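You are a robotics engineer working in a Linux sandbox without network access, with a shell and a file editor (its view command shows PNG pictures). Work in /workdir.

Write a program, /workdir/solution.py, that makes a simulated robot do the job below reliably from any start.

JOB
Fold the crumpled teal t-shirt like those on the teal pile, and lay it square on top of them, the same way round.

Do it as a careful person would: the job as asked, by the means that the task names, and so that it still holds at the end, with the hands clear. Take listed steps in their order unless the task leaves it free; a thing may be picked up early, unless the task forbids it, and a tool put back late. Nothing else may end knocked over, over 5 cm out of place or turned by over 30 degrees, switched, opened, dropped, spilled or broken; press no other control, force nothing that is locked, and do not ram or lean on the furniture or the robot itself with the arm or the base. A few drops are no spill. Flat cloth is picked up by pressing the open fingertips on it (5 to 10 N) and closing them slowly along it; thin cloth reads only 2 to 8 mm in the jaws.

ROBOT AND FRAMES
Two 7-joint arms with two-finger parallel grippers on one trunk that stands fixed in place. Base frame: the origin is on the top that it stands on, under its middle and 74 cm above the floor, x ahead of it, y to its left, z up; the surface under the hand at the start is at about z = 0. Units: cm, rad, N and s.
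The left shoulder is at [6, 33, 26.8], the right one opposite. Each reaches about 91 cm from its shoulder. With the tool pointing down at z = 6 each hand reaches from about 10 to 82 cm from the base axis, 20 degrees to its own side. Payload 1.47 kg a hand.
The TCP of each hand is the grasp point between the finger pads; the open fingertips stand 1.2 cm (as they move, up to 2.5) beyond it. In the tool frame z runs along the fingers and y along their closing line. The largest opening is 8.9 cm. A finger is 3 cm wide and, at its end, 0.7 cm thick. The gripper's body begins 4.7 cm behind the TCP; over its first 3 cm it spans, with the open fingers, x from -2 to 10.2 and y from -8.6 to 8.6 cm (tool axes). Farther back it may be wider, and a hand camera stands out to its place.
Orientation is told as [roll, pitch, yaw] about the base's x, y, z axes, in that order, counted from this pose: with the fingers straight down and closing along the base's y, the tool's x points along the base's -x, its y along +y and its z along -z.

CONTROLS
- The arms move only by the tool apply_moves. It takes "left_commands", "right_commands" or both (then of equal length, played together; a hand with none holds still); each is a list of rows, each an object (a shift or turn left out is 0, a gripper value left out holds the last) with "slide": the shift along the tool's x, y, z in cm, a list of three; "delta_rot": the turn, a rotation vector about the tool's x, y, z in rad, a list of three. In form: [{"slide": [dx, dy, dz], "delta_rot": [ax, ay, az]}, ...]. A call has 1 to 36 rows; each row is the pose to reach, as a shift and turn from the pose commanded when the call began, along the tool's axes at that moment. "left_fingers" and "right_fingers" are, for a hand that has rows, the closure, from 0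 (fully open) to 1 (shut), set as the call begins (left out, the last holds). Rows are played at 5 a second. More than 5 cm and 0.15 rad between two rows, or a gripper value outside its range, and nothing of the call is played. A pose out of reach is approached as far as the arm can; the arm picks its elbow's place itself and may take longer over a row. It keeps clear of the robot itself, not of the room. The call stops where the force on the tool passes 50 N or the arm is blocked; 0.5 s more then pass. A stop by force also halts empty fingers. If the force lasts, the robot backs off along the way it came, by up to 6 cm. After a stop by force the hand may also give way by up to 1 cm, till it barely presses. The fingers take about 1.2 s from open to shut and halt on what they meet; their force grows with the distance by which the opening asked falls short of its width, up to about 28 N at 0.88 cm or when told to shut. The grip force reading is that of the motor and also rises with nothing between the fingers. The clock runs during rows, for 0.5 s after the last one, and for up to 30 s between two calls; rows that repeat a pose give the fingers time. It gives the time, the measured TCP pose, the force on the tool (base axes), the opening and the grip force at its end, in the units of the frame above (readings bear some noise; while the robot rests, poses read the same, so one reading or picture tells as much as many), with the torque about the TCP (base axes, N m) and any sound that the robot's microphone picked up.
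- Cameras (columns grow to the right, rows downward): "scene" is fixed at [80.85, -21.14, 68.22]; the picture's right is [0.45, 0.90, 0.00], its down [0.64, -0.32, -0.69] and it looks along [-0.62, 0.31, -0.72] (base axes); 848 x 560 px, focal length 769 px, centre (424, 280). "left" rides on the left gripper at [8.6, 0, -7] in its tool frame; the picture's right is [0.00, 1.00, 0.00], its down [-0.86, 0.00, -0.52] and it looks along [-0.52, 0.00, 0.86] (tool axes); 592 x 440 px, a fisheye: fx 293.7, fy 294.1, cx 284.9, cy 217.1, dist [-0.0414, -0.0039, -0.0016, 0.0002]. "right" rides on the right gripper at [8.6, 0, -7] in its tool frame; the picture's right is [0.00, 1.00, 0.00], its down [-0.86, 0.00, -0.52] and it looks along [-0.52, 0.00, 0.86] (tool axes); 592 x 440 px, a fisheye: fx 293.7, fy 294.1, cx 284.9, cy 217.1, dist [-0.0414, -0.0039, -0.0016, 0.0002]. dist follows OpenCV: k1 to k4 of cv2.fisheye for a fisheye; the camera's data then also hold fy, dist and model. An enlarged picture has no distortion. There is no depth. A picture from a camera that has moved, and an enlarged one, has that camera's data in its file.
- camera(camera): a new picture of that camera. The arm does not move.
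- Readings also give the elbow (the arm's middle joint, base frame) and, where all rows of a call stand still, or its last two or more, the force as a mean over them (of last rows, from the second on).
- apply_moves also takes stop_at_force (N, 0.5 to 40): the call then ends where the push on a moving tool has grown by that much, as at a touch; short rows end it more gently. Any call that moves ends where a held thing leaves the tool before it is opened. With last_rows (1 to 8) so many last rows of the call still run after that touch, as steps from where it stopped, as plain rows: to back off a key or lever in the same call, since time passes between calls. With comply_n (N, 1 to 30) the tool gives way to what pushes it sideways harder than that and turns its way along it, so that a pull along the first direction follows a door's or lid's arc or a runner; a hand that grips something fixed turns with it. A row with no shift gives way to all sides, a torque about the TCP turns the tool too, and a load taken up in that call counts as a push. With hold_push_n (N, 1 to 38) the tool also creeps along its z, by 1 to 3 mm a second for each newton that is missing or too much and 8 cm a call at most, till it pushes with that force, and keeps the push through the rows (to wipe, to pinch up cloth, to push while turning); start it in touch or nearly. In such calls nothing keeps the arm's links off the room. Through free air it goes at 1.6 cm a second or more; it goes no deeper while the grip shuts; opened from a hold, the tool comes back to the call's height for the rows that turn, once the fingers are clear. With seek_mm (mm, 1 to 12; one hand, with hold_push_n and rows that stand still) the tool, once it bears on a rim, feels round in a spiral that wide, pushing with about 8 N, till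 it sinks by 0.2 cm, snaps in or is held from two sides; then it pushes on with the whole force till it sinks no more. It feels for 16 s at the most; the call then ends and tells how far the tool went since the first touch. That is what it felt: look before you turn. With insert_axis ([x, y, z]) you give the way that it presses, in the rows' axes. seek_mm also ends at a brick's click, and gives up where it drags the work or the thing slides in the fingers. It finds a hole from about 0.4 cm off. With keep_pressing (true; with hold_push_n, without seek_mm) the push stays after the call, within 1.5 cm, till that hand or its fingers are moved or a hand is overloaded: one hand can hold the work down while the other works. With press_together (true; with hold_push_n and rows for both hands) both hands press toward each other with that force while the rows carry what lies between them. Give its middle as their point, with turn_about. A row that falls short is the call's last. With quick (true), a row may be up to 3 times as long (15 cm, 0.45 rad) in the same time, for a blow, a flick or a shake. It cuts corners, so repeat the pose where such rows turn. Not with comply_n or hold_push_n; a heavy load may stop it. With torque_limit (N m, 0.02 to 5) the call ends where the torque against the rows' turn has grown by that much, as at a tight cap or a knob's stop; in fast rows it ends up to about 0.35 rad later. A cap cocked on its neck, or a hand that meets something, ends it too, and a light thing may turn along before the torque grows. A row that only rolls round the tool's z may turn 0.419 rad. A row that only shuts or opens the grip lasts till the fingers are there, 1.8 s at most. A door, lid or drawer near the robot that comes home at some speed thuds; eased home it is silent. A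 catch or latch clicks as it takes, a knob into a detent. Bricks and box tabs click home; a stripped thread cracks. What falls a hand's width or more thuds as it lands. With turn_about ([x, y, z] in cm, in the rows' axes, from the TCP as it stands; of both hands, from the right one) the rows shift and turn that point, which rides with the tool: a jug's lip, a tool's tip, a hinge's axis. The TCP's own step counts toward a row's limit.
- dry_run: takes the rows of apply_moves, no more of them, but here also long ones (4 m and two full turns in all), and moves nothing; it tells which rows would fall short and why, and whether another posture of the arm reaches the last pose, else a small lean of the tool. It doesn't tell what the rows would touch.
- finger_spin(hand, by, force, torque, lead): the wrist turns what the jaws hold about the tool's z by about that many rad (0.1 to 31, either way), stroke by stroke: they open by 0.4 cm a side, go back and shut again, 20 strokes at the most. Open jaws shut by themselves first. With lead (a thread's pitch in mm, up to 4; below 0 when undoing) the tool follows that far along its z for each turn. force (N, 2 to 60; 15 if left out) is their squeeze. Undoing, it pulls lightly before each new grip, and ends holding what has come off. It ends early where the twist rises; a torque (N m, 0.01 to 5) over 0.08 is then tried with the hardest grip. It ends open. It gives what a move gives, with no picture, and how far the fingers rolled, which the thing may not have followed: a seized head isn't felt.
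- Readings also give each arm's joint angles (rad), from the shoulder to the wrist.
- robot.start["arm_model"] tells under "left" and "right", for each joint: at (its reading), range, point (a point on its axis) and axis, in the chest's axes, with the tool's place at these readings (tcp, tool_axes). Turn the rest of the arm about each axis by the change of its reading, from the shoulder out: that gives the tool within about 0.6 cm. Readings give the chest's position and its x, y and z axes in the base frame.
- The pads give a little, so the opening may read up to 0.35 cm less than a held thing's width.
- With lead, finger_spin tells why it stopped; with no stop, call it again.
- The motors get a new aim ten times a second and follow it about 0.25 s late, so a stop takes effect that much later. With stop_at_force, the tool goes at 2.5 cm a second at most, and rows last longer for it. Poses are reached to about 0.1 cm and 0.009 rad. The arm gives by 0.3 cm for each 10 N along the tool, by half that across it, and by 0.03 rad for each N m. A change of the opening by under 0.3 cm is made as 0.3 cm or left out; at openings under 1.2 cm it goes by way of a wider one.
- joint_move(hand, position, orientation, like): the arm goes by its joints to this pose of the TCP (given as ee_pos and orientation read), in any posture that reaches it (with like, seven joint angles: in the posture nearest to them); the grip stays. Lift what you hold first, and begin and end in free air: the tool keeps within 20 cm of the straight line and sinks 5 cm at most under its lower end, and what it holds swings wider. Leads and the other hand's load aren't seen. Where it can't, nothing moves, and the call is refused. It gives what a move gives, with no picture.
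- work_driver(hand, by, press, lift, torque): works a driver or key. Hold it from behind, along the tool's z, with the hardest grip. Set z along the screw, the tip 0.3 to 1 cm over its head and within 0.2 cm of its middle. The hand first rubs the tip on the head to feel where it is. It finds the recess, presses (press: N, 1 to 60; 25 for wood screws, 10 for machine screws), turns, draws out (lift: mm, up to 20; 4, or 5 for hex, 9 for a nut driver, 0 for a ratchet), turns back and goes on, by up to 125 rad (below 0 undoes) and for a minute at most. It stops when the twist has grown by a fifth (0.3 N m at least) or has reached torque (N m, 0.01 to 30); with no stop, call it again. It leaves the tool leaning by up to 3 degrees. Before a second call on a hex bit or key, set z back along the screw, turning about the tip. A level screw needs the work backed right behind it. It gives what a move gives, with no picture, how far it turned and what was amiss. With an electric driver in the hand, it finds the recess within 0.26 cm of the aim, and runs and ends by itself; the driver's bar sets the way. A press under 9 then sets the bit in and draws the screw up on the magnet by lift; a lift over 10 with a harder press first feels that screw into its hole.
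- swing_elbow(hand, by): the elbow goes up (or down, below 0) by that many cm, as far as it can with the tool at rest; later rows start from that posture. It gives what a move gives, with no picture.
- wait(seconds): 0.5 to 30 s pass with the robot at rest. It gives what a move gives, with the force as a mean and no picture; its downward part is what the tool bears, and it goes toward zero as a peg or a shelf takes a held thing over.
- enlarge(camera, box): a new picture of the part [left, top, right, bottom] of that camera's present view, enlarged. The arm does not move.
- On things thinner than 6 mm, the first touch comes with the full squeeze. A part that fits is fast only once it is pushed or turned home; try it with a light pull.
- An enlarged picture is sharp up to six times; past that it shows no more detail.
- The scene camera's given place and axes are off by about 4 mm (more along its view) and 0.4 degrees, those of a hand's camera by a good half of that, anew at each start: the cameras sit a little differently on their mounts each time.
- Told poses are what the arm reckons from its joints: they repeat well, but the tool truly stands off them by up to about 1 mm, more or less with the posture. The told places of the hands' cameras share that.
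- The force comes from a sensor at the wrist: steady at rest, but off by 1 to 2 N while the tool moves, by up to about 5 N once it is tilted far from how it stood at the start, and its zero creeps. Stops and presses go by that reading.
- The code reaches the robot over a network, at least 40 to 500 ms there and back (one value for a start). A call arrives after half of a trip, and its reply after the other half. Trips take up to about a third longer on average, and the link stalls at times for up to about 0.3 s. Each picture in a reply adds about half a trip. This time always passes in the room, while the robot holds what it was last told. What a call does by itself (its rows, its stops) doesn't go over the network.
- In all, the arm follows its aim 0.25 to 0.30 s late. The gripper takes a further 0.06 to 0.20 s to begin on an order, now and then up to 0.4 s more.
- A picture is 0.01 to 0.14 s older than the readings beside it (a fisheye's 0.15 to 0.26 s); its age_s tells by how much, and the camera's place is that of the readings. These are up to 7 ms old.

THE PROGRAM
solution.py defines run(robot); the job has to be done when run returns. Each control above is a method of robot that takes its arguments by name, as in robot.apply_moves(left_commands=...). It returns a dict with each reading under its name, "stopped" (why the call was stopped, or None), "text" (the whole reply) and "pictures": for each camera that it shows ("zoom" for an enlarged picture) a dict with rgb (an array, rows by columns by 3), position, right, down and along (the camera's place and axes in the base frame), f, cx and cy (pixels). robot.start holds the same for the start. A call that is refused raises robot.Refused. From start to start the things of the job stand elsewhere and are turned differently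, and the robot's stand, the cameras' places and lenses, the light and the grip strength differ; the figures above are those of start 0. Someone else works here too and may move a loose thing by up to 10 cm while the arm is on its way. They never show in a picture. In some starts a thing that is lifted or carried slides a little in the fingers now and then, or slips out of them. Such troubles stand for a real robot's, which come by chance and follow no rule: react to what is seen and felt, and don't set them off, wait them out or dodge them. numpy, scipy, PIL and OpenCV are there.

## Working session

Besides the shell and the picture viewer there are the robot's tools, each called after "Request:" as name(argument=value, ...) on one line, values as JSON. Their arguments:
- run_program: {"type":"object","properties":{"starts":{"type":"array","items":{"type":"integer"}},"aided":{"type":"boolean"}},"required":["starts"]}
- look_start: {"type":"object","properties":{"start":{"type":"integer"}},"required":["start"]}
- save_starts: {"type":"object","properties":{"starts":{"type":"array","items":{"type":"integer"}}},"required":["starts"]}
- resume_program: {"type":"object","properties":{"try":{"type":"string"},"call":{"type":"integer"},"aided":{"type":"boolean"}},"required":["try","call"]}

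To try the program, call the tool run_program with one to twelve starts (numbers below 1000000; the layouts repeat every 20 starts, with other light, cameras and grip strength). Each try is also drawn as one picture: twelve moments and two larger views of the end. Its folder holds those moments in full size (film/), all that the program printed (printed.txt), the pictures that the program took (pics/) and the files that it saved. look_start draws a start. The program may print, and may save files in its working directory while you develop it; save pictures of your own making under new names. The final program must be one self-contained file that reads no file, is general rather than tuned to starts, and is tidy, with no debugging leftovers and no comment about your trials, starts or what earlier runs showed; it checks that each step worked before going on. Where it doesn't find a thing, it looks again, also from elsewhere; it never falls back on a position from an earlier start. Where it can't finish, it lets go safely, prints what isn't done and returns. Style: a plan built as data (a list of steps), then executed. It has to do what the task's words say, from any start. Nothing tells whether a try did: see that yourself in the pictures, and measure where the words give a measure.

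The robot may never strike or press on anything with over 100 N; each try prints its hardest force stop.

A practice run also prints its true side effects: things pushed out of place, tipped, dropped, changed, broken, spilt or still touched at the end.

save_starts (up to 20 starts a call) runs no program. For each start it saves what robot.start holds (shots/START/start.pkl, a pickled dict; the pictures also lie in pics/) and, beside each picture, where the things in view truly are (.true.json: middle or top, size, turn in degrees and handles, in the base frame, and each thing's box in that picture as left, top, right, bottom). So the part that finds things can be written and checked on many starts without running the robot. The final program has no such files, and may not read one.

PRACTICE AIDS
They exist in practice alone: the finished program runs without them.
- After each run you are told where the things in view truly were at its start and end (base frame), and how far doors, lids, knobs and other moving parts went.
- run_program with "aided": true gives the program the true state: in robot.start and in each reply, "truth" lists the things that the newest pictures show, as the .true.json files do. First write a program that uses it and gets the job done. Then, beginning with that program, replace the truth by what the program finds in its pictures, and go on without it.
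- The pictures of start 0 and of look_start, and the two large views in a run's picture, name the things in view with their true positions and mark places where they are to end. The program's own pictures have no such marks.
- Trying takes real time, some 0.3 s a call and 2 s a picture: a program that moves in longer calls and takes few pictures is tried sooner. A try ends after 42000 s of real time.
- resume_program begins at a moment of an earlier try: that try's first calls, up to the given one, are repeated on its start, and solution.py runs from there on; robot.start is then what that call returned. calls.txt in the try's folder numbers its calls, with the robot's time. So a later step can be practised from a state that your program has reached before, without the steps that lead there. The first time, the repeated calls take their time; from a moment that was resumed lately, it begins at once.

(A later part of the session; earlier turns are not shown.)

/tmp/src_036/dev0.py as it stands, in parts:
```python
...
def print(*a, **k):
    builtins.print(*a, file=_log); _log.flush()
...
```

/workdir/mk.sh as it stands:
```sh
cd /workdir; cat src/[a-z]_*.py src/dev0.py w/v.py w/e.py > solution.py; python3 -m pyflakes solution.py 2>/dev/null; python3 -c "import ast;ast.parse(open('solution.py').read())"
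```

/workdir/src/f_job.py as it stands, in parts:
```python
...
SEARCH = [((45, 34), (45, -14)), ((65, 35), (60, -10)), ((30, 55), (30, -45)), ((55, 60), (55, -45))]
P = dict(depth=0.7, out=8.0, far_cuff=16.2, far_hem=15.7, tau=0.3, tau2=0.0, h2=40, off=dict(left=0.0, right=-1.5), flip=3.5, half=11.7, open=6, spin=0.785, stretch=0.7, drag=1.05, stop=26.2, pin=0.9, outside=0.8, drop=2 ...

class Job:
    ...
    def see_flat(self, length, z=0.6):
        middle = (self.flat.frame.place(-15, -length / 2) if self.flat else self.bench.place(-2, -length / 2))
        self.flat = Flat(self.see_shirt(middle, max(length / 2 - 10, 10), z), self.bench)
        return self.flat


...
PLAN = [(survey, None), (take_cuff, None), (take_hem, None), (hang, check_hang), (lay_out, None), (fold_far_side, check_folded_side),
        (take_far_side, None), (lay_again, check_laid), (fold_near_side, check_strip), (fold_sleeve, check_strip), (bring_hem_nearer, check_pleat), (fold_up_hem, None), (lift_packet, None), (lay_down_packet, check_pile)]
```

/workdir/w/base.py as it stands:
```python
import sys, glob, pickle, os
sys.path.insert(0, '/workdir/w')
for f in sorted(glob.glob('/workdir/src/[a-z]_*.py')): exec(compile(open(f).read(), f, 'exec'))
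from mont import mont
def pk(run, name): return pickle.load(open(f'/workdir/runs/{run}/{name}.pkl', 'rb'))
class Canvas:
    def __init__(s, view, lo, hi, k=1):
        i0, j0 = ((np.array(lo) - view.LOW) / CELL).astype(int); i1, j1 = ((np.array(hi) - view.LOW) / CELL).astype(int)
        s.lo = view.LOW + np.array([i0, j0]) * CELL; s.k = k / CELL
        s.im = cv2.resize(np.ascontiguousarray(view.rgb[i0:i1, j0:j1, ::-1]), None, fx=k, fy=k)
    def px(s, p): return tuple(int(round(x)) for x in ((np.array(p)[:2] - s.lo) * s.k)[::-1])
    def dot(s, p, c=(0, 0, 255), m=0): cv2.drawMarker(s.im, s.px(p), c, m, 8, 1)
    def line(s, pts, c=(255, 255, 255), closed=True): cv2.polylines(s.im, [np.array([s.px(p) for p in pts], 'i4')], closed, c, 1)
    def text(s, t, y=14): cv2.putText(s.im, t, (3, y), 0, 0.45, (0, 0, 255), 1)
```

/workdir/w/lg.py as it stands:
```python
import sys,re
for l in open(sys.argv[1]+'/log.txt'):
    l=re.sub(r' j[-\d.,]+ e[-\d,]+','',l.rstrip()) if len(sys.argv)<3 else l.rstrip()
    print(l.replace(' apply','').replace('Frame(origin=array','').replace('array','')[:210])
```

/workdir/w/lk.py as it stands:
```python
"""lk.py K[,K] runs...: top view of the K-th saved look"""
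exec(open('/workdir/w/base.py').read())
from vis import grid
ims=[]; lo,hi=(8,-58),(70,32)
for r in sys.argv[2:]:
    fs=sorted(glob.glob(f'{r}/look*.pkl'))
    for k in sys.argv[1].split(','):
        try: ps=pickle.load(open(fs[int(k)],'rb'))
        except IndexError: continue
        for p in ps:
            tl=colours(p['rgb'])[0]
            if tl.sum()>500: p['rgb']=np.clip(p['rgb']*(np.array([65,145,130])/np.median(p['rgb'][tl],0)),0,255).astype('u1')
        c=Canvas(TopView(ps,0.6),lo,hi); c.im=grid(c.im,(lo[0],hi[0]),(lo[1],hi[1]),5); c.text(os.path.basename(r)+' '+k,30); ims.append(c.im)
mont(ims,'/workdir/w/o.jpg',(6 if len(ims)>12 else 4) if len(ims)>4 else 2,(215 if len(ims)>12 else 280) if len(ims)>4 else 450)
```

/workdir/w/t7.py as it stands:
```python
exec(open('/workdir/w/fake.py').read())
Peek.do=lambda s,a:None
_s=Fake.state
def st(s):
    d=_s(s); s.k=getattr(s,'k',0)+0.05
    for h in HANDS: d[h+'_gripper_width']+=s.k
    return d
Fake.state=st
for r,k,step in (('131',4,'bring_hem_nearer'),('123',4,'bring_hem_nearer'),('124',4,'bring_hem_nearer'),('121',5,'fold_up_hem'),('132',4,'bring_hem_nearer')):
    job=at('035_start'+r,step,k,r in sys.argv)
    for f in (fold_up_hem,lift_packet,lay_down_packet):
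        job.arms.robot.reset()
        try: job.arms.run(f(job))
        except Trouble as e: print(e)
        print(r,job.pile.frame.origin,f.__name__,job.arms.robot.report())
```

```bash
cd /workdir && python3 w/fin.py runs/038_start123; ls runs/038_start123 runs/038_start123/film runs/038_start123/pics | head -70; cat w/mont.py
```

```text
038_start123 u -16.5..19.5 (36.0) v -15.6..14.4 (30.0) fill 0.90 h [5.4 6.  6.8] top 8.6 neck [-13.6   1. ]
runs/038_start123:
calls.txt
film
film.png
log.txt
look003.pkl
pics
pile008.pkl
pile052.pkl
printed.txt
solution.py

runs/038_start123/film:
00_130s.png
01_130s.png
02_138s.png
03_154s.png
04_161s.png
05_162s.png
06_170s.png
07_176s.png
08_182s.png
09_190s.png
10_195s.png
11_203s.png

runs/038_start123/pics:
113_scene.json
113_scene.png
115_left.json
115_left.png
116_right.json
116_right.png
118_left.json
118_left.png
122_left.json
122_left.png
128_left.json
128_left.png
129_right.json
129_right.png
134_left.json
134_left.png
135_right.json
135_right.png
136_scene.json
136_scene.png
137_scene.json
137_scene.png
142_left.json
142_left.png
143_right.json
143_right.png
144_scene.json
144_scene.png
146_scene.json
146_scene.png
149_left.json
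149_left.png
150_right.json
150_right.png
151_scene.json
151_scene.png
153_left.json
153_left.png
154_right.json
154_right.png
155_scene.json
155_scene.png
158_left.json
import sys, cv2, numpy as np
def mont(paths, out, cols=3, h=None):
    ims = [cv2.imread(p) if isinstance(p, str) else p for p in paths]
    h = h or min(592, max(i.shape[0] for i in ims))
    o = []
    for p, i in zip(paths, ims):
        i = cv2.resize(i, (int(i.shape[1]*h/i.shape[0]), h), interpolation=cv2.INTER_AREA)
        if isinstance(p, str): cv2.putText(i, p.split('/')[-1][:-4], (4, 16), 0, 0.55, (0, 0, 255), 2)
        o.append(i)
    rows = [np.hstack(o[k:k+cols]) for k in range(0, len(o), cols)]
    W = max(r.shape[1] for r in rows)
    cv2.imwrite(out, np.vstack([np.pad(r, ((0, 0), (0, W-r.shape[1]), (0, 0))) for r in rows]), [cv2.IMWRITE_JPEG_QUALITY, 88])
if __name__ == '__main__':
    mont(sys.argv[3:], '/workdir/w/o.jpg', int(sys.argv[1]), int(sys.argv[2]))
```

View /workdir/w/o.jpg

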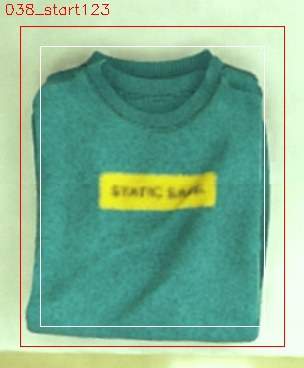

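```bash
cd /workdir && sed -i 's/stop=26.2/stop=27.5/; s/turn=-3,/turn=-1,/' src/f_job.py && cat > w/v.py <<'E'
def vary():
    pass
def resume(job):
    del PLAN[:-3]
    job.width = 28; job.see_flat(66)
E
sh mk.sh && python3 w/t7.py 2>&1 | tail -12
```

```text
124 [47. 50.] fold_up_hem gap 10.7 hand fore res 0.0 | l j2 -0.6 j4 2.9 j6 0.4 j7 -2.4..0.9 | r j2 -0.4 j4 2.2 j6 0.7 j7 -1.6..0.9
pins {'left': array([32.12344242, 20.56838609]), 'right': array([55.48008236, 19.14452842])} seams {'left': array([32.60234778, 28.42424151]), 'right': array([55.96978241, 27.17745748])} jaw 8.847841659261526
124 [47. 50.] lift_packet gap 10.0 cam hand res 0.0 | l j2 -0.7 j4 2.9 j6 0.3 j7 -2.2..0.3 | r j2 0.5 j4 1.3 j6 0.7 j7 0.6..2.5
124 [47. 50.] lay_down_packet gap 16.3 cam hand res 0.0 | l j2 -0.2 j4 2.6 j6 0.4 j7 -2.9..-2.2 | r j2 0.6 j4 1.4 j6 -0.2 j7 2.3..3.1
121 [42. 35.] fold_up_hem gap 13.5 hand fore res 0.0 | l j2 -0.5 j4 2.8 j6 0.2 j7 -2.0..1.1 | r j2 -0.3 j4 2.1 j6 0.8 j7 -1.8..0.6
pins {'left': array([31.98460311,  4.49239094]), 'right': array([55.38433751,  4.38090043])} seams {'left': array([32.01942963, 11.80181327]), 'right': array([55.42348866, 12.59798224])} jaw 8.9
121 [42. 35.] lift_packet gap 11.3 hand fore res 0.0 | l j2 -0.2 j4 2.7 j6 0.3 j7 -0.9..1.1 | r j2 0.3 j4 1.6 j6 0.9 j7 0.3..2.3
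121 [42. 35.] lay_down_packet gap 14.8 cam hand res 0.0 | l j2 1.4 j4 2.9 j6 1.7 j7 -1.2..-0.9 | r j2 0.5 j4 1.7 j6 0.7 j7 2.3..2.7
132 [37. 45.] fold_up_hem gap 12.0 hand fore res 0.0 | l j2 -0.6 j4 2.9 j6 0.5 j7 -2.1..1.1 | r j2 -0.4 j4 2.2 j6 0.8 j7 -1.8..0.7
pins {'left': array([31.49396702, 15.67026116]), 'right': array([54.88404856, 16.35149928])} seams {'left': array([31.27459945, 23.20217272]), 'right': array([54.69581484, 22.81444065])} jaw 8.335105429295442
132 [37. 45.] lift_packet gap 12.3 cam hand res 0.0 | l j2 -0.7 j4 2.9 j6 0.3 j7 -2.1..0.4 | r j2 0.5 j4 1.2 j6 0.9 j7 0.4..2.5
132 [37. 45.] lay_down_packet gap 12.8 col wr res 0.0 | l j2 -0.6 j4 3.0 j6 0.4 j7 -2.6..-2.1 | r j2 0.5 j4 1.3 j6 0.4 j7 2.5..2.8
```

Request:
run_program(starts=[140,141,142,143,144,146,147,148,151,152,153,159], aided=true)

```text
start 140: the program ran to its end; ended at 230 s after 131 calls; force stops 0; side effects: none; picture: runs/039_start140/film.png
truly, at the start (base frame, cm): teal t-shirt middle [47.2, 4.0, 2.0], its own corners (two of the hem, then the upper outer ends) [[60.3, 6.1, 0.2], [56.1, 9.0, 0.2], [55.6, 5.8, 0.5], [50.9, 10.1, 6.8]], the middle of its top edge [44.0, -20.5, 0.8], 26% lying open; folded teal t-shirt middle [47.0, 45.0, 2.9], turned 91.0 degrees; folded teal t-shirt middle [46.4, 45.7, 0.9], turned 89.0 degrees
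truly, at the end (base frame, cm): teal t-shirt middle [50.8, 45.0, 5.3], its own corners (two of the hem, then the upper outer ends) [[34.5, 35.2, 4.9], [36.5, 50.7, 4.1], [50.4, 40.3, 4.4], [48.5, 48.9, 5.2]], the middle of its top edge [34.7, 45.7, 4.1], 26% lying open; folded teal t-shirt middle [47.0, 45.0, 2.9], turned 91.0 degrees; folded teal t-shirt middle [46.4, 45.7, 0.9], turned 89.0 degrees

start 141: the program ran to its end; ended at 206 s after 144 calls; force stops 0; side effects: none; picture: runs/039_start141/film.png
truly, at the start (base frame, cm): teal t-shirt middle [46.5, -11.9, 2.0], its own corners (two of the hem, then the upper outer ends) [[59.4, -9.2, 0.2], [55.0, -6.4, 0.2], [54.7, -9.7, 0.5], [49.8, -5.6, 6.8]], the middle of its top edge [44.5, -36.6, 0.8], 26% lying open; folded teal t-shirt middle [42.0, 34.9, 2.9], turned 91.0 degrees; folded teal t-shirt middle [41.4, 35.7, 0.9], turned 89.0 degrees
truly, at the end (base frame, cm): teal t-shirt middle [43.7, 34.7, 5.4], its own corners (two of the hem, then the upper outer ends) [[28.2, 27.9, 4.2], [36.4, 46.7, 4.8], [42.0, 32.1, 4.6], [41.1, 38.9, 5.7]], the middle of its top edge [25.4, 35.0, 4.1], 28% lying open; folded teal t-shirt middle [42.0, 34.9, 2.9], turned 91.0 degrees; folded teal t-shirt middle [41.4, 35.7, 0.9], turned 89.0 degrees

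start 142: the program ran to its end; ended at 187 s after 134 calls; force stops 0; side effects: none; picture: runs/039_start142/film.png
truly, at the start (base frame, cm): teal t-shirt middle [48.5, 1.2, 2.0], its own corners (two of the hem, then the upper outer ends) [[61.0, 5.4, 0.2], [56.3, 7.6, 0.2], [56.4, 4.4, 0.5], [51.0, 7.8, 6.8]], the middle of its top edge [49.3, -23.5, 0.8], 26% lying open; folded teal t-shirt middle [47.0, 45.0, 2.9], turned 91.0 degrees; folded teal t-shirt middle [46.4, 45.7, 0.9], turned 89.0 degrees
truly, at the end (base frame, cm): teal t-shirt middle [49.7, 43.8, 5.3], its own corners (two of the hem, then the upper outer ends) [[34.0, 37.6, 5.1], [35.2, 55.1, 4.2], [49.8, 42.9, 5.2], [45.2, 46.7, 5.4]], the middle of its top edge [31.7, 46.1, 4.1], 30% lying open; folded teal t-shirt middle [47.0, 45.0, 2.9], turned 91.0 degrees; folded teal t-shirt middle [46.4, 45.7, 0.9], turned 89.0 degrees

start 143: the program ran to its end; ended at 200 s after 132 calls; force stops 0; side effects: none; picture: runs/039_start143/film.png
truly, at the start (base frame, cm): teal t-shirt middle [51.4, -4.4, 2.0], its own corners (two of the hem, then the upper outer ends) [[64.6, -3.5, 0.2], [60.6, -0.2, 0.2], [59.9, -3.4, 0.5], [55.6, 1.3, 6.8]], the middle of its top edge [46.0, -28.6, 0.8], 26% lying open; folded teal t-shirt middle [47.0, 45.0, 2.9], turned 91.0 degrees; folded teal t-shirt middle [46.4, 45.7, 0.9], turned 89.0 degrees
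truly, at the end (base frame, cm): teal t-shirt middle [49.1, 41.3, 5.7], its own corners (two of the hem, then the upper outer ends) [[33.4, 37.2, 4.3], [49.1, 24.7, 0.9], [48.6, 60.6, 0.1], [50.1, 36.4, 5.6]], the middle of its top edge [31.7, 43.7, 4.1], 28% lying open; folded teal t-shirt middle [47.0, 45.0, 2.9], turned 91.0 degrees; folded teal t-shirt middle [46.4, 45.7, 0.9], turned 89.0 degrees

start 144: the program ran to its end; ended at 186 s after 116 calls; force stops 0; side effects: shirt is still touched; picture: runs/039_start144/film.png
truly, at the start (base frame, cm): teal t-shirt middle [47.1, 2.4, 2.0], its own corners (two of the hem, then the upper outer ends) [[60.2, 3.5, 0.2], [56.3, 6.8, 0.2], [55.5, 3.5, 0.5], [51.2, 8.2, 6.8]], the middle of its top edge [41.9, -21.8, 0.8], 26% lying open; folded teal t-shirt middle [47.0, 49.9, 2.9], turned 91.0 degrees; folded teal t-shirt middle [46.4, 50.7, 0.9], turned 89.0 degrees
truly, at the end (base frame, cm): teal t-shirt middle [42.9, -7.0, 0.8], its own corners (two of the hem, then the upper outer ends) [[46.8, -43.2, 1.6], [33.4, -41.4, 1.4], [44.9, 8.5, 3.3], [37.9, 11.0, 0.8]], the middle of its top edge [43.3, 23.4, 0.2], 51% lying open; laundry tote middle [14.0, -55.9, 4.3], turned -2.0 degrees
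TROUBLE fold_up_hem a move was stopped: stopped in row 2 (left hand): the force on the tool changed by as much as was asked; the commanded pose now lies on the row's line, as far along as the tool got

start 146: the program ran to its end; ended at 181 s after 130 calls; force stops 0; side effects: none; picture: runs/039_start146/film.png
truly, at the start (base frame, cm): teal t-shirt middle [49.4, -3.4, 2.0], its own corners (two of the hem, then the upper outer ends) [[62.5, -1.5, 0.2], [58.3, 1.5, 0.2], [57.7, -1.7, 0.5], [53.1, 2.7, 6.8]], the middle of its top edge [45.8, -27.9, 0.8], 26% lying open; folded teal t-shirt middle [47.0, 44.9, 2.9], turned 91.0 degrees; folded teal t-shirt middle [46.4, 45.7, 0.9], turned 89.0 degrees
truly, at the end (base frame, cm): teal t-shirt middle [48.1, 44.4, 5.3], its own corners (two of the hem, then the upper outer ends) [[32.8, 37.6, 4.3], [34.5, 51.7, 4.0], [45.2, 42.5, 4.4], [45.2, 48.2, 6.1]], the middle of its top edge [30.6, 44.7, 4.1], 28% lying open; folded teal t-shirt middle [47.0, 44.9, 2.9], turned 91.0 degrees; folded teal t-shirt middle [46.4, 45.7, 0.9], turned 89.0 degrees

start 147: the program ran to its end; ended at 208 s after 147 calls; force stops 0; side effects: none; picture: runs/039_start147/film.png
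truly, at the start (base frame, cm): teal t-shirt middle [49.2, -9.0, 2.0], its own corners (two of the hem, then the upper outer ends) [[62.4, -8.9, 0.2], [58.7, -5.4, 0.2], [57.7, -8.5, 0.5], [53.7, -3.5, 6.8]], the middle of its top edge [42.3, -32.8, 0.8], 26% lying open; folded teal t-shirt middle [47.0, 35.0, 2.9], turned 91.0 degrees; folded teal t-shirt middle [46.4, 35.7, 0.9], turned 89.0 degrees
truly, at the end (base frame, cm): teal t-shirt middle [49.5, 35.4, 5.4], its own corners (two of the hem, then the upper outer ends) [[34.2, 26.8, 4.8], [35.7, 44.5, 5.1], [47.1, 34.6, 4.4], [47.4, 37.5, 4.9]], the middle of its top edge [31.6, 36.6, 4.1], 29% lying open; folded teal t-shirt middle [47.0, 35.0, 2.9], turned 91.0 degrees; folded teal t-shirt middle [46.4, 35.7, 0.9], turned 89.0 degrees

start 148: the program ran to its end; ended at 172 s after 106 calls; force stops 0; side effects: shirt is still touched; picture: runs/039_start148/film.png
truly, at the start (base frame, cm): teal t-shirt middle [43.0, 5.1, 2.0], its own corners (two of the hem, then the upper outer ends) [[55.2, 10.2, 0.2], [50.4, 12.0, 0.2], [50.7, 8.8, 0.5], [45.1, 11.9, 6.8]], the middle of its top edge [45.5, -19.5, 0.8], 26% lying open
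truly, at the end (base frame, cm): teal t-shirt middle [43.1, -7.1, 0.8], its own corners (two of the hem, then the upper outer ends) [[49.1, -43.6, 1.2], [36.7, -42.3, 1.2], [48.0, 10.0, 2.7], [37.4, 11.0, 0.5]], the middle of its top edge [43.9, 23.1, 0.2], 55% lying open; laundry tote middle [8.9, -55.1, 4.3], turned 0.0 degrees
TROUBLE fold_up_hem a move was stopped: stopped in row 2 (left hand): the force on the tool changed by as much as was asked; the commanded pose now lies on the row's line, as far along as the tool got

start 151: the program ran to its end; ended at 230 s after 136 calls; force stops 0; side effects: none; picture: runs/039_start151/film.png
truly, at the start (base frame, cm): teal t-shirt middle [44.0, 2.6, 2.0], its own corners (two of the hem, then the upper outer ends) [[57.2, 3.2, 0.2], [53.3, 6.6, 0.2], [52.5, 3.5, 0.5], [48.2, 8.3, 6.8]], the middle of its top edge [38.1, -21.4, 0.8], 26% lying open; folded teal t-shirt middle [42.0, 44.9, 2.9], turned 91.0 degrees
truly, at the end (base frame, cm): teal t-shirt middle [45.1, 40.3, 5.5], its own corners (two of the hem, then the upper outer ends) [[32.3, 35.3, 4.1], [50.3, 29.8, 0.4], [45.1, 60.6, 0.6], [44.7, 35.0, 5.5]], the middle of its top edge [26.0, 44.4, 4.1], 28% lying open; folded teal t-shirt middle [42.0, 45.0, 2.9], turned 91.0 degrees; folded teal t-shirt middle [41.4, 45.7, 0.9], turned 89.0 degrees

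start 152: the program ran to its end; ended at 89 s after 68 calls; force stops 0; side effects: none; picture: runs/039_start152/film.png
truly, at the start (base frame, cm): teal t-shirt middle [43.6, -1.8, 2.0], its own corners (two of the hem, then the upper outer ends) [[56.6, 0.2, 0.2], [52.4, 3.2, 0.2], [51.9, -0.1, 0.5], [47.2, 4.3, 6.8]], the middle of its top edge [40.2, -26.3, 0.8], 26% lying open; folded teal t-shirt middle [37.0, 44.9, 2.9], turned 91.0 degrees; folded teal t-shirt middle [36.4, 45.7, 0.9], turned 89.0 degrees
truly, at the end (base frame, cm): teal t-shirt middle [40.1, -5.9, 0.7], its own corners (two of the hem, then the upper outer ends) [[47.4, -40.7, 1.5], [28.4, -40.6, 0.2], [17.0, 5.6, 0.1], [38.0, 13.5, 1.4]], the middle of its top edge [41.7, 18.0, 1.4], 67% lying open; folded teal t-shirt middle [37.0, 44.9, 2.9], turned 91.0 degrees; folded teal t-shirt middle [36.4, 45.7, 0.9], turned 89.0 degrees
TROUBLE lay_again the shirt does not lie spread out face down

start 153: the program ran to its end; ended at 245 s after 132 calls; force stops 0; side effects: none; picture: runs/039_start153/film.png
truly, at the start (base frame, cm): teal t-shirt middle [47.3, 2.7, 2.0], its own corners (two of the hem, then the upper outer ends) [[60.5, 3.3, 0.2], [56.6, 6.7, 0.1], [55.8, 3.6, 0.5], [51.5, 8.4, 6.8]], the middle of its top edge [41.4, -21.3, 0.8], 26% lying open; folded teal t-shirt middle [47.0, 45.0, 2.9], turned 91.0 degrees; folded teal t-shirt middle [46.4, 45.7, 0.9], turned 89.0 degrees
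truly, at the end (base frame, cm): teal t-shirt middle [49.2, 45.6, 5.5], its own corners (two of the hem, then the upper outer ends) [[35.4, 37.4, 4.7], [34.0, 51.2, 4.1], [49.1, 42.8, 4.4], [48.2, 43.7, 4.8]], the middle of its top edge [35.4, 45.7, 4.1], 27% lying open; folded teal t-shirt middle [47.0, 45.0, 2.9], turned 91.0 degrees; folded teal t-shirt middle [46.4, 45.7, 0.9], turned 89.0 degrees

start 159: the program ran to its end; ended at 235 s after 134 calls; force stops 0; side effects: none; picture: runs/039_start159/film.png
truly, at the start (base frame, cm): teal t-shirt middle [41.6, 6.7, 2.0], its own corners (two of the hem, then the upper outer ends) [[54.1, 11.0, 0.2], [49.4, 13.2, 0.2], [49.5, 9.9, 0.5], [44.1, 13.3, 6.8]], the middle of its top edge [42.7, -18.0, 0.8], 26% lying open; folded teal t-shirt middle [42.0, 49.9, 2.9], turned 91.0 degrees; folded teal t-shirt middle [41.4, 50.7, 0.9], turned 89.0 degrees
truly, at the end (base frame, cm): teal t-shirt middle [41.7, 50.3, 5.3], its own corners (two of the hem, then the upper outer ends) [[28.4, 43.1, 4.1], [27.5, 60.6, 4.2], [36.5, 48.2, 4.4], [36.6, 53.7, 5.0]], the middle of its top edge [30.2, 47.3, 6.3], 26% lying open; folded teal t-shirt middle [42.0, 49.9, 2.9], turned 91.0 degrees; folded teal t-shirt middle [41.4, 50.7, 0.9], turned 89.0 degrees
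```

```bash
cd /workdir && python3 w/fin.py runs/039_*
```

```text
039_start140 u -16.5..19.1 (35.6) v -12.8..14.0 (26.8) fill 0.93 h [5.6 6.6 7.4] top 8.3 neck [-12.3   0.9]
039_start141 u -18.8..17.4 (36.1) v -15.5..13.9 (29.4) fill 0.88 h [5.4 6.6 7.6] top 8.1 neck [-16.6   0.4]
039_start142 u -17.2..19.2 (36.5) v -16.9..14.8 (31.6) fill 0.87 h [5.  6.4 7.2] top 8.0 neck [-15.3   1.4]
039_start143 u -17.4..17.1 (34.5) v -17.0..15.5 (32.5) fill 0.87 h [4.4 6.8 9.6] top 10.6 neck [-15.3  -1. ]
runs/039_start144 no end
039_start146 u -17.6..17.2 (34.9) v -14.9..13.4 (28.2) fill 0.93 h [5.4 6.2 7. ] top 8.0 neck [-16.4   0.1]
039_start147 u -16.8..17.8 (34.5) v -14.9..15.1 (30.0) fill 0.91 h [5.4 6.2 7.2] top 8.2 neck [-15.4   1.9]
runs/039_start148 no end
039_start151 u -17.8..17.0 (34.8) v -19.0..14.5 (33.5) fill 0.84 h [4.4 7.  8.4] top 9.3 neck [-16.   -0.3]
runs/039_start152 no end
039_start153 u -16.6..18.0 (34.6) v -14.5..15.9 (30.4) fill 0.89 h [6.4 7.4 8.4] top 10.0 neck [-11.6   0.9]
039_start159 u -17.0..17.1 (34.1) v -15.2..16.4 (31.6) fill 0.85 h [6.  6.8 7.6] top 10.7 neck [-11.8  -2.4]
```

View /workdir/w/o.jpg

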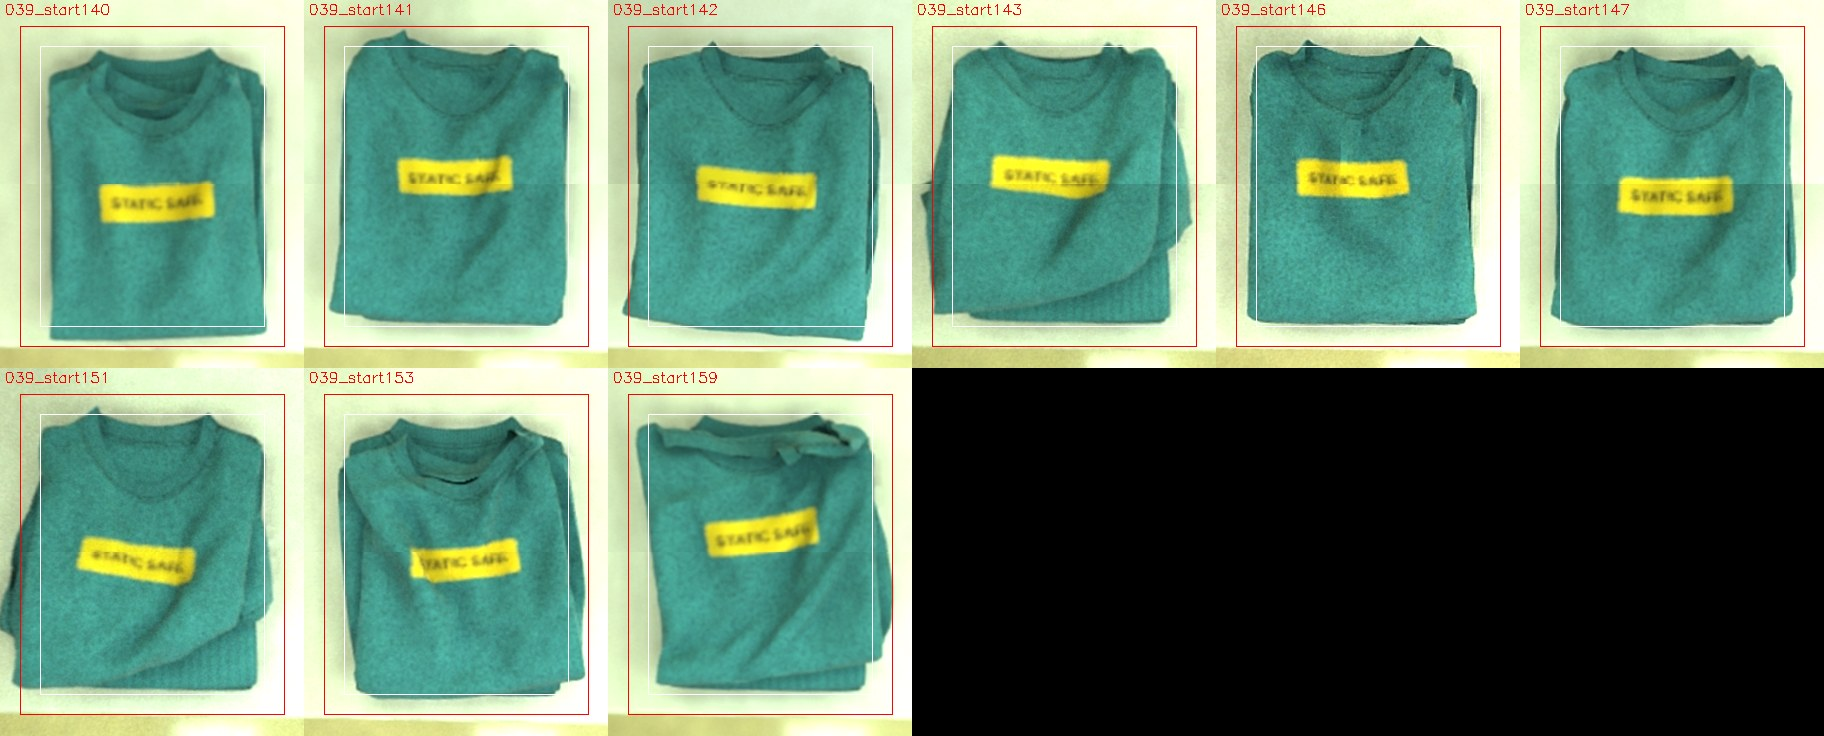

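```bash
cd /workdir && for s in 144 148; do python3 w/lg.py runs/039_start$s j | sed -n '/== bring_hem/,$p' | cut -c1-230 | grep -v "^   TRUTH" | tail -7; done; for s in 140 141 142 143 146 147 151 153 159; do echo "--$s"; python3 - <<E
import re
L=open('runs/039_start$s/log.txt').read()
a=L.index('== fold_up_hem'); b=L.index('== lay_down')
seg=L[a:b]
ws=re.findall(r' w([\d.]+) g(\d+).*?\| .*? w([\d.]+) g(\d+)',seg)
print([ (x[0],x[2]) for x in ws if float(x[0])<2 or float(x[2])<2])
print(re.findall(r'pins.*',seg)[0].replace('array',''))
for t in re.findall(r'TRUTH peek (.*?) open',seg): print('  ',t)
E
done
```

```text
#107 t=170 51.6,59.2,37.9 o0.00,0.35,1.57 F-0.2,0.4,0.6 w8.84 g0 j-0.1,0.6,-1.0,1.0,0.7,2.0,-2.4 e24,39,50 | 41.5,-35.4,38.0 o0.00,0.35,-1.57 F0.9,-0.3,-0.2 w8.88 g0 j0.4,-0.4,-0.5,2.0,0.1,1.6,-1.7 e-0,-39,55
#109 t=173 joint 51.5,59.2,32.0 o0.01,0.00,1.57 F-0.3,0.1,0.1 w8.84 g0 j-0.5,0.2,0.0,1.6,-0.0,1.4,-2.1 e15,38,55 | 41.5,-35.4,38.0 o0.00,0.35,-1.57 F0.8,-0.5,-0.2 w8.88 g0 j0.4,-0.4,-0.5,2.0,0.1,1.6,-1.7 e-0,-3
#110 t=174 joint 51.5,59.2,32.0 o0.01,0.00,1.57 F-0.2,-0.2,0.1 w8.84 g0 j-0.5,0.2,0.0,1.6,0.0,1.4,-2.1 e15,38,55 | 41.5,-35.4,32.0 o-0.00,-0.00,-1.57 F-0.1,-0.4,-0.1 w8.88 g0 j0.2,-0.4,-0.2,2.2,-0.1,1.4,-1.5 e-
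#111 t=179 34.1,-7.0,24.3 o-0.01,-0.00,1.52 F-0.1,-0.1,0.0 w4.46 g0 j0.1,0.1,0.9,1.9,-0.1,1.2,-0.6 e11,29,56 | 53.5,-41.8,24.5 o0.00,0.00,-1.62 F0.2,-0.5,-0.2 w4.46 g0 j0.2,0.0,-0.4,2.0,0.0,1.1,-1.7 e12,-34,56
#112 t=182 31.3,-41.3,7.9 o-0.09,0.50,2.31 F-0.7,0.7,0.3 w3.63 g0 j1.1,1.1,0.4,0.9,-0.9,0.8,0.9 e16,7,36 | 53.6,-42.1,7.7 o-0.10,0.00,-2.40 F0.2,-0.2,-0.5 w3.63 g0 j0.1,0.3,-0.4,2.1,0.2,0.8,-1.1 e20,-33,53
#115 t=186 31.4,-41.8,5.5 o-0.05,0.52,2.32 F-0.6,0.6,0.7 w3.63 g0 j1.1,1.1,0.3,1.0,-0.9,0.7,1.0 e17,7,35 | 53.5,-42.0,3.2 o-0.10,-0.00,-2.40 F0.2,-0.4,-0.3 w3.63 g0 j0.1,0.4,-0.3,2.1,0.3,0.7,-1.2 e23,-33,51 sto
TROUBLE a move was stopped: stopped in row 2 (left hand): the force on the tool changed by as much as was asked; the commanded pose now lies on the row's line, as far along as the tool got
#97 t=155 47.6,59.5,38.0 o-0.00,0.35,1.56 F-0.2,0.0,-0.3 w8.89 g0 j0.0,0.5,-1.1,1.2,0.6,2.0,-2.5 e21,37,52 | 42.1,-36.3,38.0 o-0.00,0.35,-1.57 F-0.2,0.1,0.5 w8.89 g0 j0.1,-0.3,-0.4,2.0,0.2,1.6,-1.8 e1,-36,56
#99 t=158 joint 47.7,59.5,32.0 o0.00,0.00,1.57 F0.1,-0.3,0.0 w8.89 g0 j-0.5,0.0,-0.1,1.7,0.0,1.4,-2.1 e12,36,56 | 42.1,-36.3,38.0 o-0.00,0.35,-1.57 F-0.1,0.1,0.4 w8.89 g0 j0.1,-0.3,-0.4,2.0,0.2,1.6,-1.8 e1,-36,
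#100 t=159 joint 47.6,59.6,32.0 o0.00,0.00,1.57 F0.2,-0.1,-0.2 w8.89 g0 j-0.5,0.0,-0.1,1.7,0.0,1.4,-2.1 e12,36,56 | 42.1,-36.2,32.0 o0.00,0.00,-1.57 F-0.5,-0.1,0.3 w8.89 g0 j0.2,-0.4,-0.2,2.2,-0.1,1.4,-1.6 e-1,
#101 t=164 31.1,-6.7,24.3 o0.00,0.00,1.56 F-0.1,-0.1,0.1 w4.39 g0 j-0.1,-0.0,1.1,2.0,0.0,1.1,-0.6 e8,29,56 | 55.6,-42.2,24.4 o-0.00,0.00,-1.58 F-0.4,0.0,0.3 w4.39 g0 j0.1,0.1,-0.3,1.9,0.0,1.2,-1.8 e14,-34,55
#102 t=167 29.3,-41.2,7.9 o-0.11,0.46,2.34 F0.2,0.3,0.3 w3.6 g0 j1.1,1.1,0.5,0.9,-0.9,0.9,1.0 e16,6,35 | 55.8,-42.4,7.7 o-0.10,0.00,-2.38 F-0.3,-0.1,0.5 w3.6 g0 j0.1,0.4,-0.4,2.0,0.3,0.9,-1.1 e22,-33,52
#105 t=171 29.6,-41.7,5.7 o-0.04,0.47,2.36 F-0.2,0.2,0.3 w3.6 g0 j1.1,1.2,0.5,0.9,-0.9,0.8,1.0 e17,6,34 | 55.8,-42.4,3.5 o-0.10,0.00,-2.37 F-0.2,0.0,0.3 w3.6 g0 j0.1,0.5,-0.4,2.0,0.3,0.8,-1.2 e24,-33,50 stopped
TROUBLE a move was stopped: stopped in row 2 (left hand): the force on the tool changed by as much as was asked; the commanded pose now lies on the row's line, as far along as the tool got
--140
[('0.21', '0.35'), ('0.21', '0.32'), ('0.77', '0.88'), ('0.77', '0.84'), ('0.63', '0.77')]
pins {'left': ([32.59, 14.39]), 'right': ([55.99, 14.45])} seams {'left': ([32.57, 22.8 ]), 'right': ([55.97, 22.2 ])} jaw 8.9
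   [[55.0, 18.7, 1.3], [37.5, 16.3, 3.6], [48.7, 9.0, 2.3], [37.5, 10.0, 0.5]] neck [43.8, 22.2, 0.2]
   [[54.8, 14.9, 1.7], [37.7, 13.7, 3.5], [48.9, 7.8, 2.5], [37.7, 8.9, 0.5]] neck [44.5, 15.8, 2.6]
--141
[('0.2', '0.32'), ('0.2', '0.32'), ('0.79', '1.88'), ('0.76', '0.84'), ('0.72', '0.76')]
pins {'left': ([32.52,  4.93]), 'right': ([55.92,  5.02])} seams {'left': ([32.49, 12.6 ]), 'right': ([55.89, 13.  ])} jaw 8.78471640021194
   [[52.1, 8.2, 2.3], [31.9, 0.3, 1.4], [47.2, 0.7, 1.7], [38.0, 0.6, 0.5]] neck [43.8, 13.1, 0.2]
   [[52.2, 4.5, 4.1], [32.0, 0.7, 1.3], [47.2, 0.7, 1.8], [38.1, 0.4, 0.5]] neck [44.6, 7.4, 0.7]
--142
[('0.29', '0.55'), ('0.29', '0.43'), ('0.29', '0.43'), ('0.76', '0.89'), ('0.76', '0.89'), ('0.72', '0.79')]
pins {'left': ([32.06, 15.63]), 'right': ([55.45, 15.08])} seams {'left': ([32.25, 23.81]), 'right': ([55.64, 22.8 ])} jaw 8.9
   [[51.3, 16.8, 2.2], [34.3, 16.0, 1.5], [44.8, 8.2, 2.7], [39.2, 11.8, 0.7]] neck [42.6, 22.7, 0.2]
   [[51.0, 14.4, 3.4], [34.5, 15.8, 1.9], [44.7, 8.0, 2.7], [39.2, 11.6, 0.6]] neck [43.0, 17.7, 2.0]
--143
[('0.19', '0.42'), ('0.19', '0.42'), ('0.15', '0.42'), ('0.65', '0.84'), ('0.65', '0.84'), ('0.53', '0.72')]
pins {'left': ([32.08, 15.01]), 'right': ([55.48, 14.95])} seams {'left': ([32.1, 23.2]), 'right': ([55.5, 22.8])} jaw 8.9
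   [[51.7, 16.1, 3.8], [34.0, 14.1, 0.7], [47.1, 10.1, 1.8], [37.0, 11.9, 0.5]] neck [43.7, 22.8, 0.2]
   [[52.5, 14.5, 4.3], [34.4, 13.3, 0.7], [47.2, 9.3, 1.8], [37.2, 11.3, 0.5]] neck [44.5, 17.0, 3.2]
--146
[('0.28', '0.32'), ('0.24', '0.32'), ('0.8', '1.12'), ('0.8', '0.94'), ('0.73', '0.8')]
pins {'left': ([32.96, 14.43]), 'right': ([56.36, 14.27])} seams {'left': ([33.01, 22.2 ]), 'right': ([56.42, 22.2 ])} jaw 8.729456382876332
   [[51.7, 13.3, 3.5], [37.0, 14.8, 3.5], [48.0, 8.6, 2.5], [38.4, 10.7, 0.5]] neck [44.4, 22.5, 0.2]
   [[53.7, 13.1, 3.5], [37.4, 13.6, 4.0], [48.1, 8.0, 2.6], [38.7, 10.7, 0.5]] neck [45.9, 16.9, 0.6]
--147
[('0.31', '0.28'), ('0.31', '0.28'), ('0.28', '0.28'), ('1.23', '1.04'), ('1.23', '1.04'), ('1.04', '0.87')]
pins {'left': ([32.31,  5.78]), 'right': ([55.71,  5.93])} seams {'left': ([32.26, 13.4 ]), 'right': ([55.66, 13.2 ])} jaw 8.421006577622306
   [[52.9, 9.0, 1.5], [35.0, 7.6, 1.2], [46.1, 0.1, 2.3], [39.0, 0.9, 1.0]] neck [43.3, 14.3, 0.2]
   [[53.1, 6.2, 3.2], [35.0, 6.0, 2.0], [46.2, -0.3, 2.4], [39.2, 0.4, 0.9]] neck [44.0, 8.4, 0.6]
--151
[('0.0', '0.32'), ('3.96', '0.32'), ('4.0', '0.32'), ('4.0', '0.32'), ('0.16', '0.32'), ('0.16', '0.32'), ('0.65', '0.96'), ('0.65', '0.92'), ('0.53', '0.76')]
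pins {'left': ([32.5 , 15.21]), 'right': ([55.9, 15.2])} seams {'left': ([32.51, 22.4 ]), 'right': ([55.91, 23.4 ])} jaw 8.9
   [[51.0, 17.5, 2.0], [34.2, 14.2, 1.4], [47.1, 9.5, 2.0], [37.7, 11.7, 0.5]] neck [44.3, 23.0, 0.2]
   [[51.2, 14.3, 3.0], [34.6, 14.0, 1.9], [47.4, 8.8, 2.1], [37.9, 10.8, 0.5]] neck [44.4, 17.8, 1.4]
--153
[('0.37', '0.28'), ('0.31', '0.25'), ('1.08', '0.59'), ('0.99', '0.59'), ('0.87', '0.53')]
pins {'left': ([32.14, 14.58]), 'right': ([55.54, 14.74])} seams {'left': ([32.08, 22.6 ]), 'right': ([55.48, 22.8 ])} jaw 8.863483157510442
   [[52.0, 12.7, 3.6], [36.2, 17.1, 2.7], [45.6, 8.9, 1.9], [37.0, 11.0, 0.5]] neck [42.2, 22.8, 0.2]
   [[53.4, 14.2, 3.3], [37.1, 15.3, 3.8], [45.9, 7.8, 1.9], [37.6, 10.5, 0.5]] neck [43.3, 16.3, 2.9]
--159
[('0.41', '0.41'), ('0.41', '0.41'), ('0.41', '0.36'), ('1.32', '1.13'), ('1.03', '0.96'), ('0.96', '0.89')]
pins {'left': ([31.92, 15.31]), 'right': ([55.32, 15.18])} seams {'left': ([31.96, 22.8 ]), 'right': ([55.37, 23.4 ])} jaw 8.9
   [[50.4, 17.7, 3.9], [32.3, 15.3, 2.9], [46.4, 11.9, 2.0], [38.1, 12.8, 0.9]] neck [43.5, 23.6, 0.2]
   [[50.4, 16.2, 4.7], [33.1, 15.5, 3.4], [46.2, 11.8, 2.3], [38.3, 14.4, 1.1]] neck [46.8, 18.7, 0.4]
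```

```bash
cd /workdir && python3 w/lk.py 2,4 runs/039_*
```

```text
(no output)
```

View /workdir/w/o.jpg

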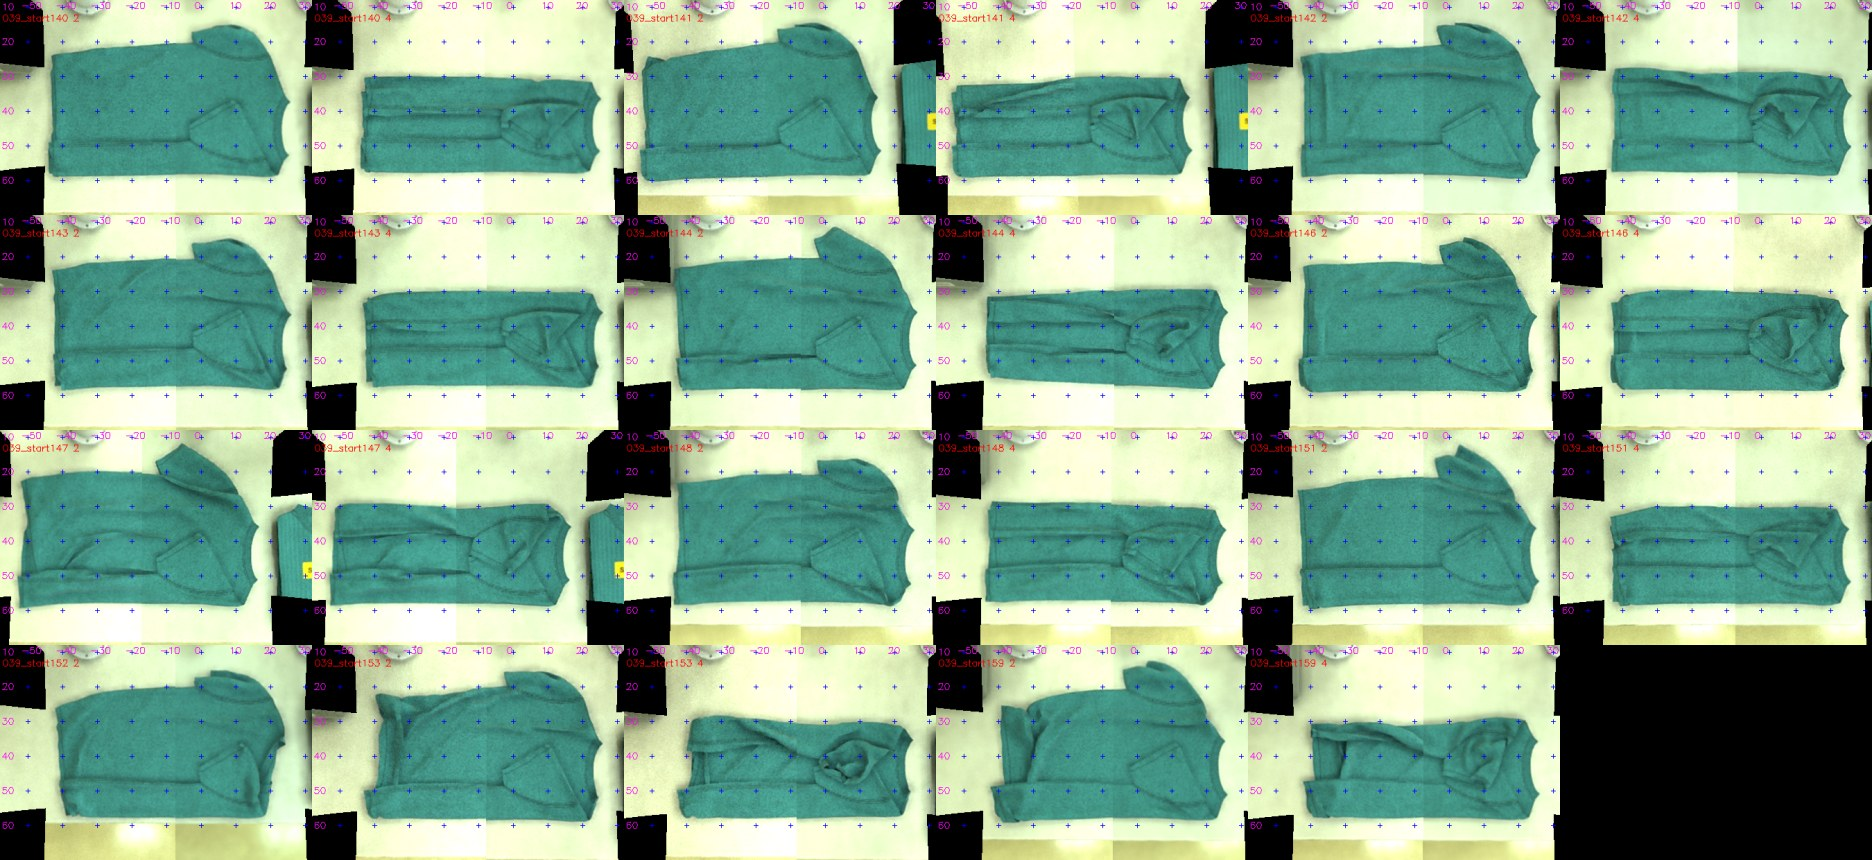

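```bash
cd /workdir && python3 w/lk.py 1 runs/039_* && cp w/o.jpg w/o1.jpg && ls runs/039_start144/pics | tail -8 && python3 w/mont.py 3 400 $(ls runs/039_start144/pics/*_left.png | tail -1) $(ls runs/039_start144/pics/*_scene.png | tail -1) $(ls runs/039_start148/pics/*_scene.png | tail -1)
```

```text
128_left.json
128_left.png
134_left.json
134_left.png
135_right.json
135_right.png
138_scene.json
138_scene.png
```

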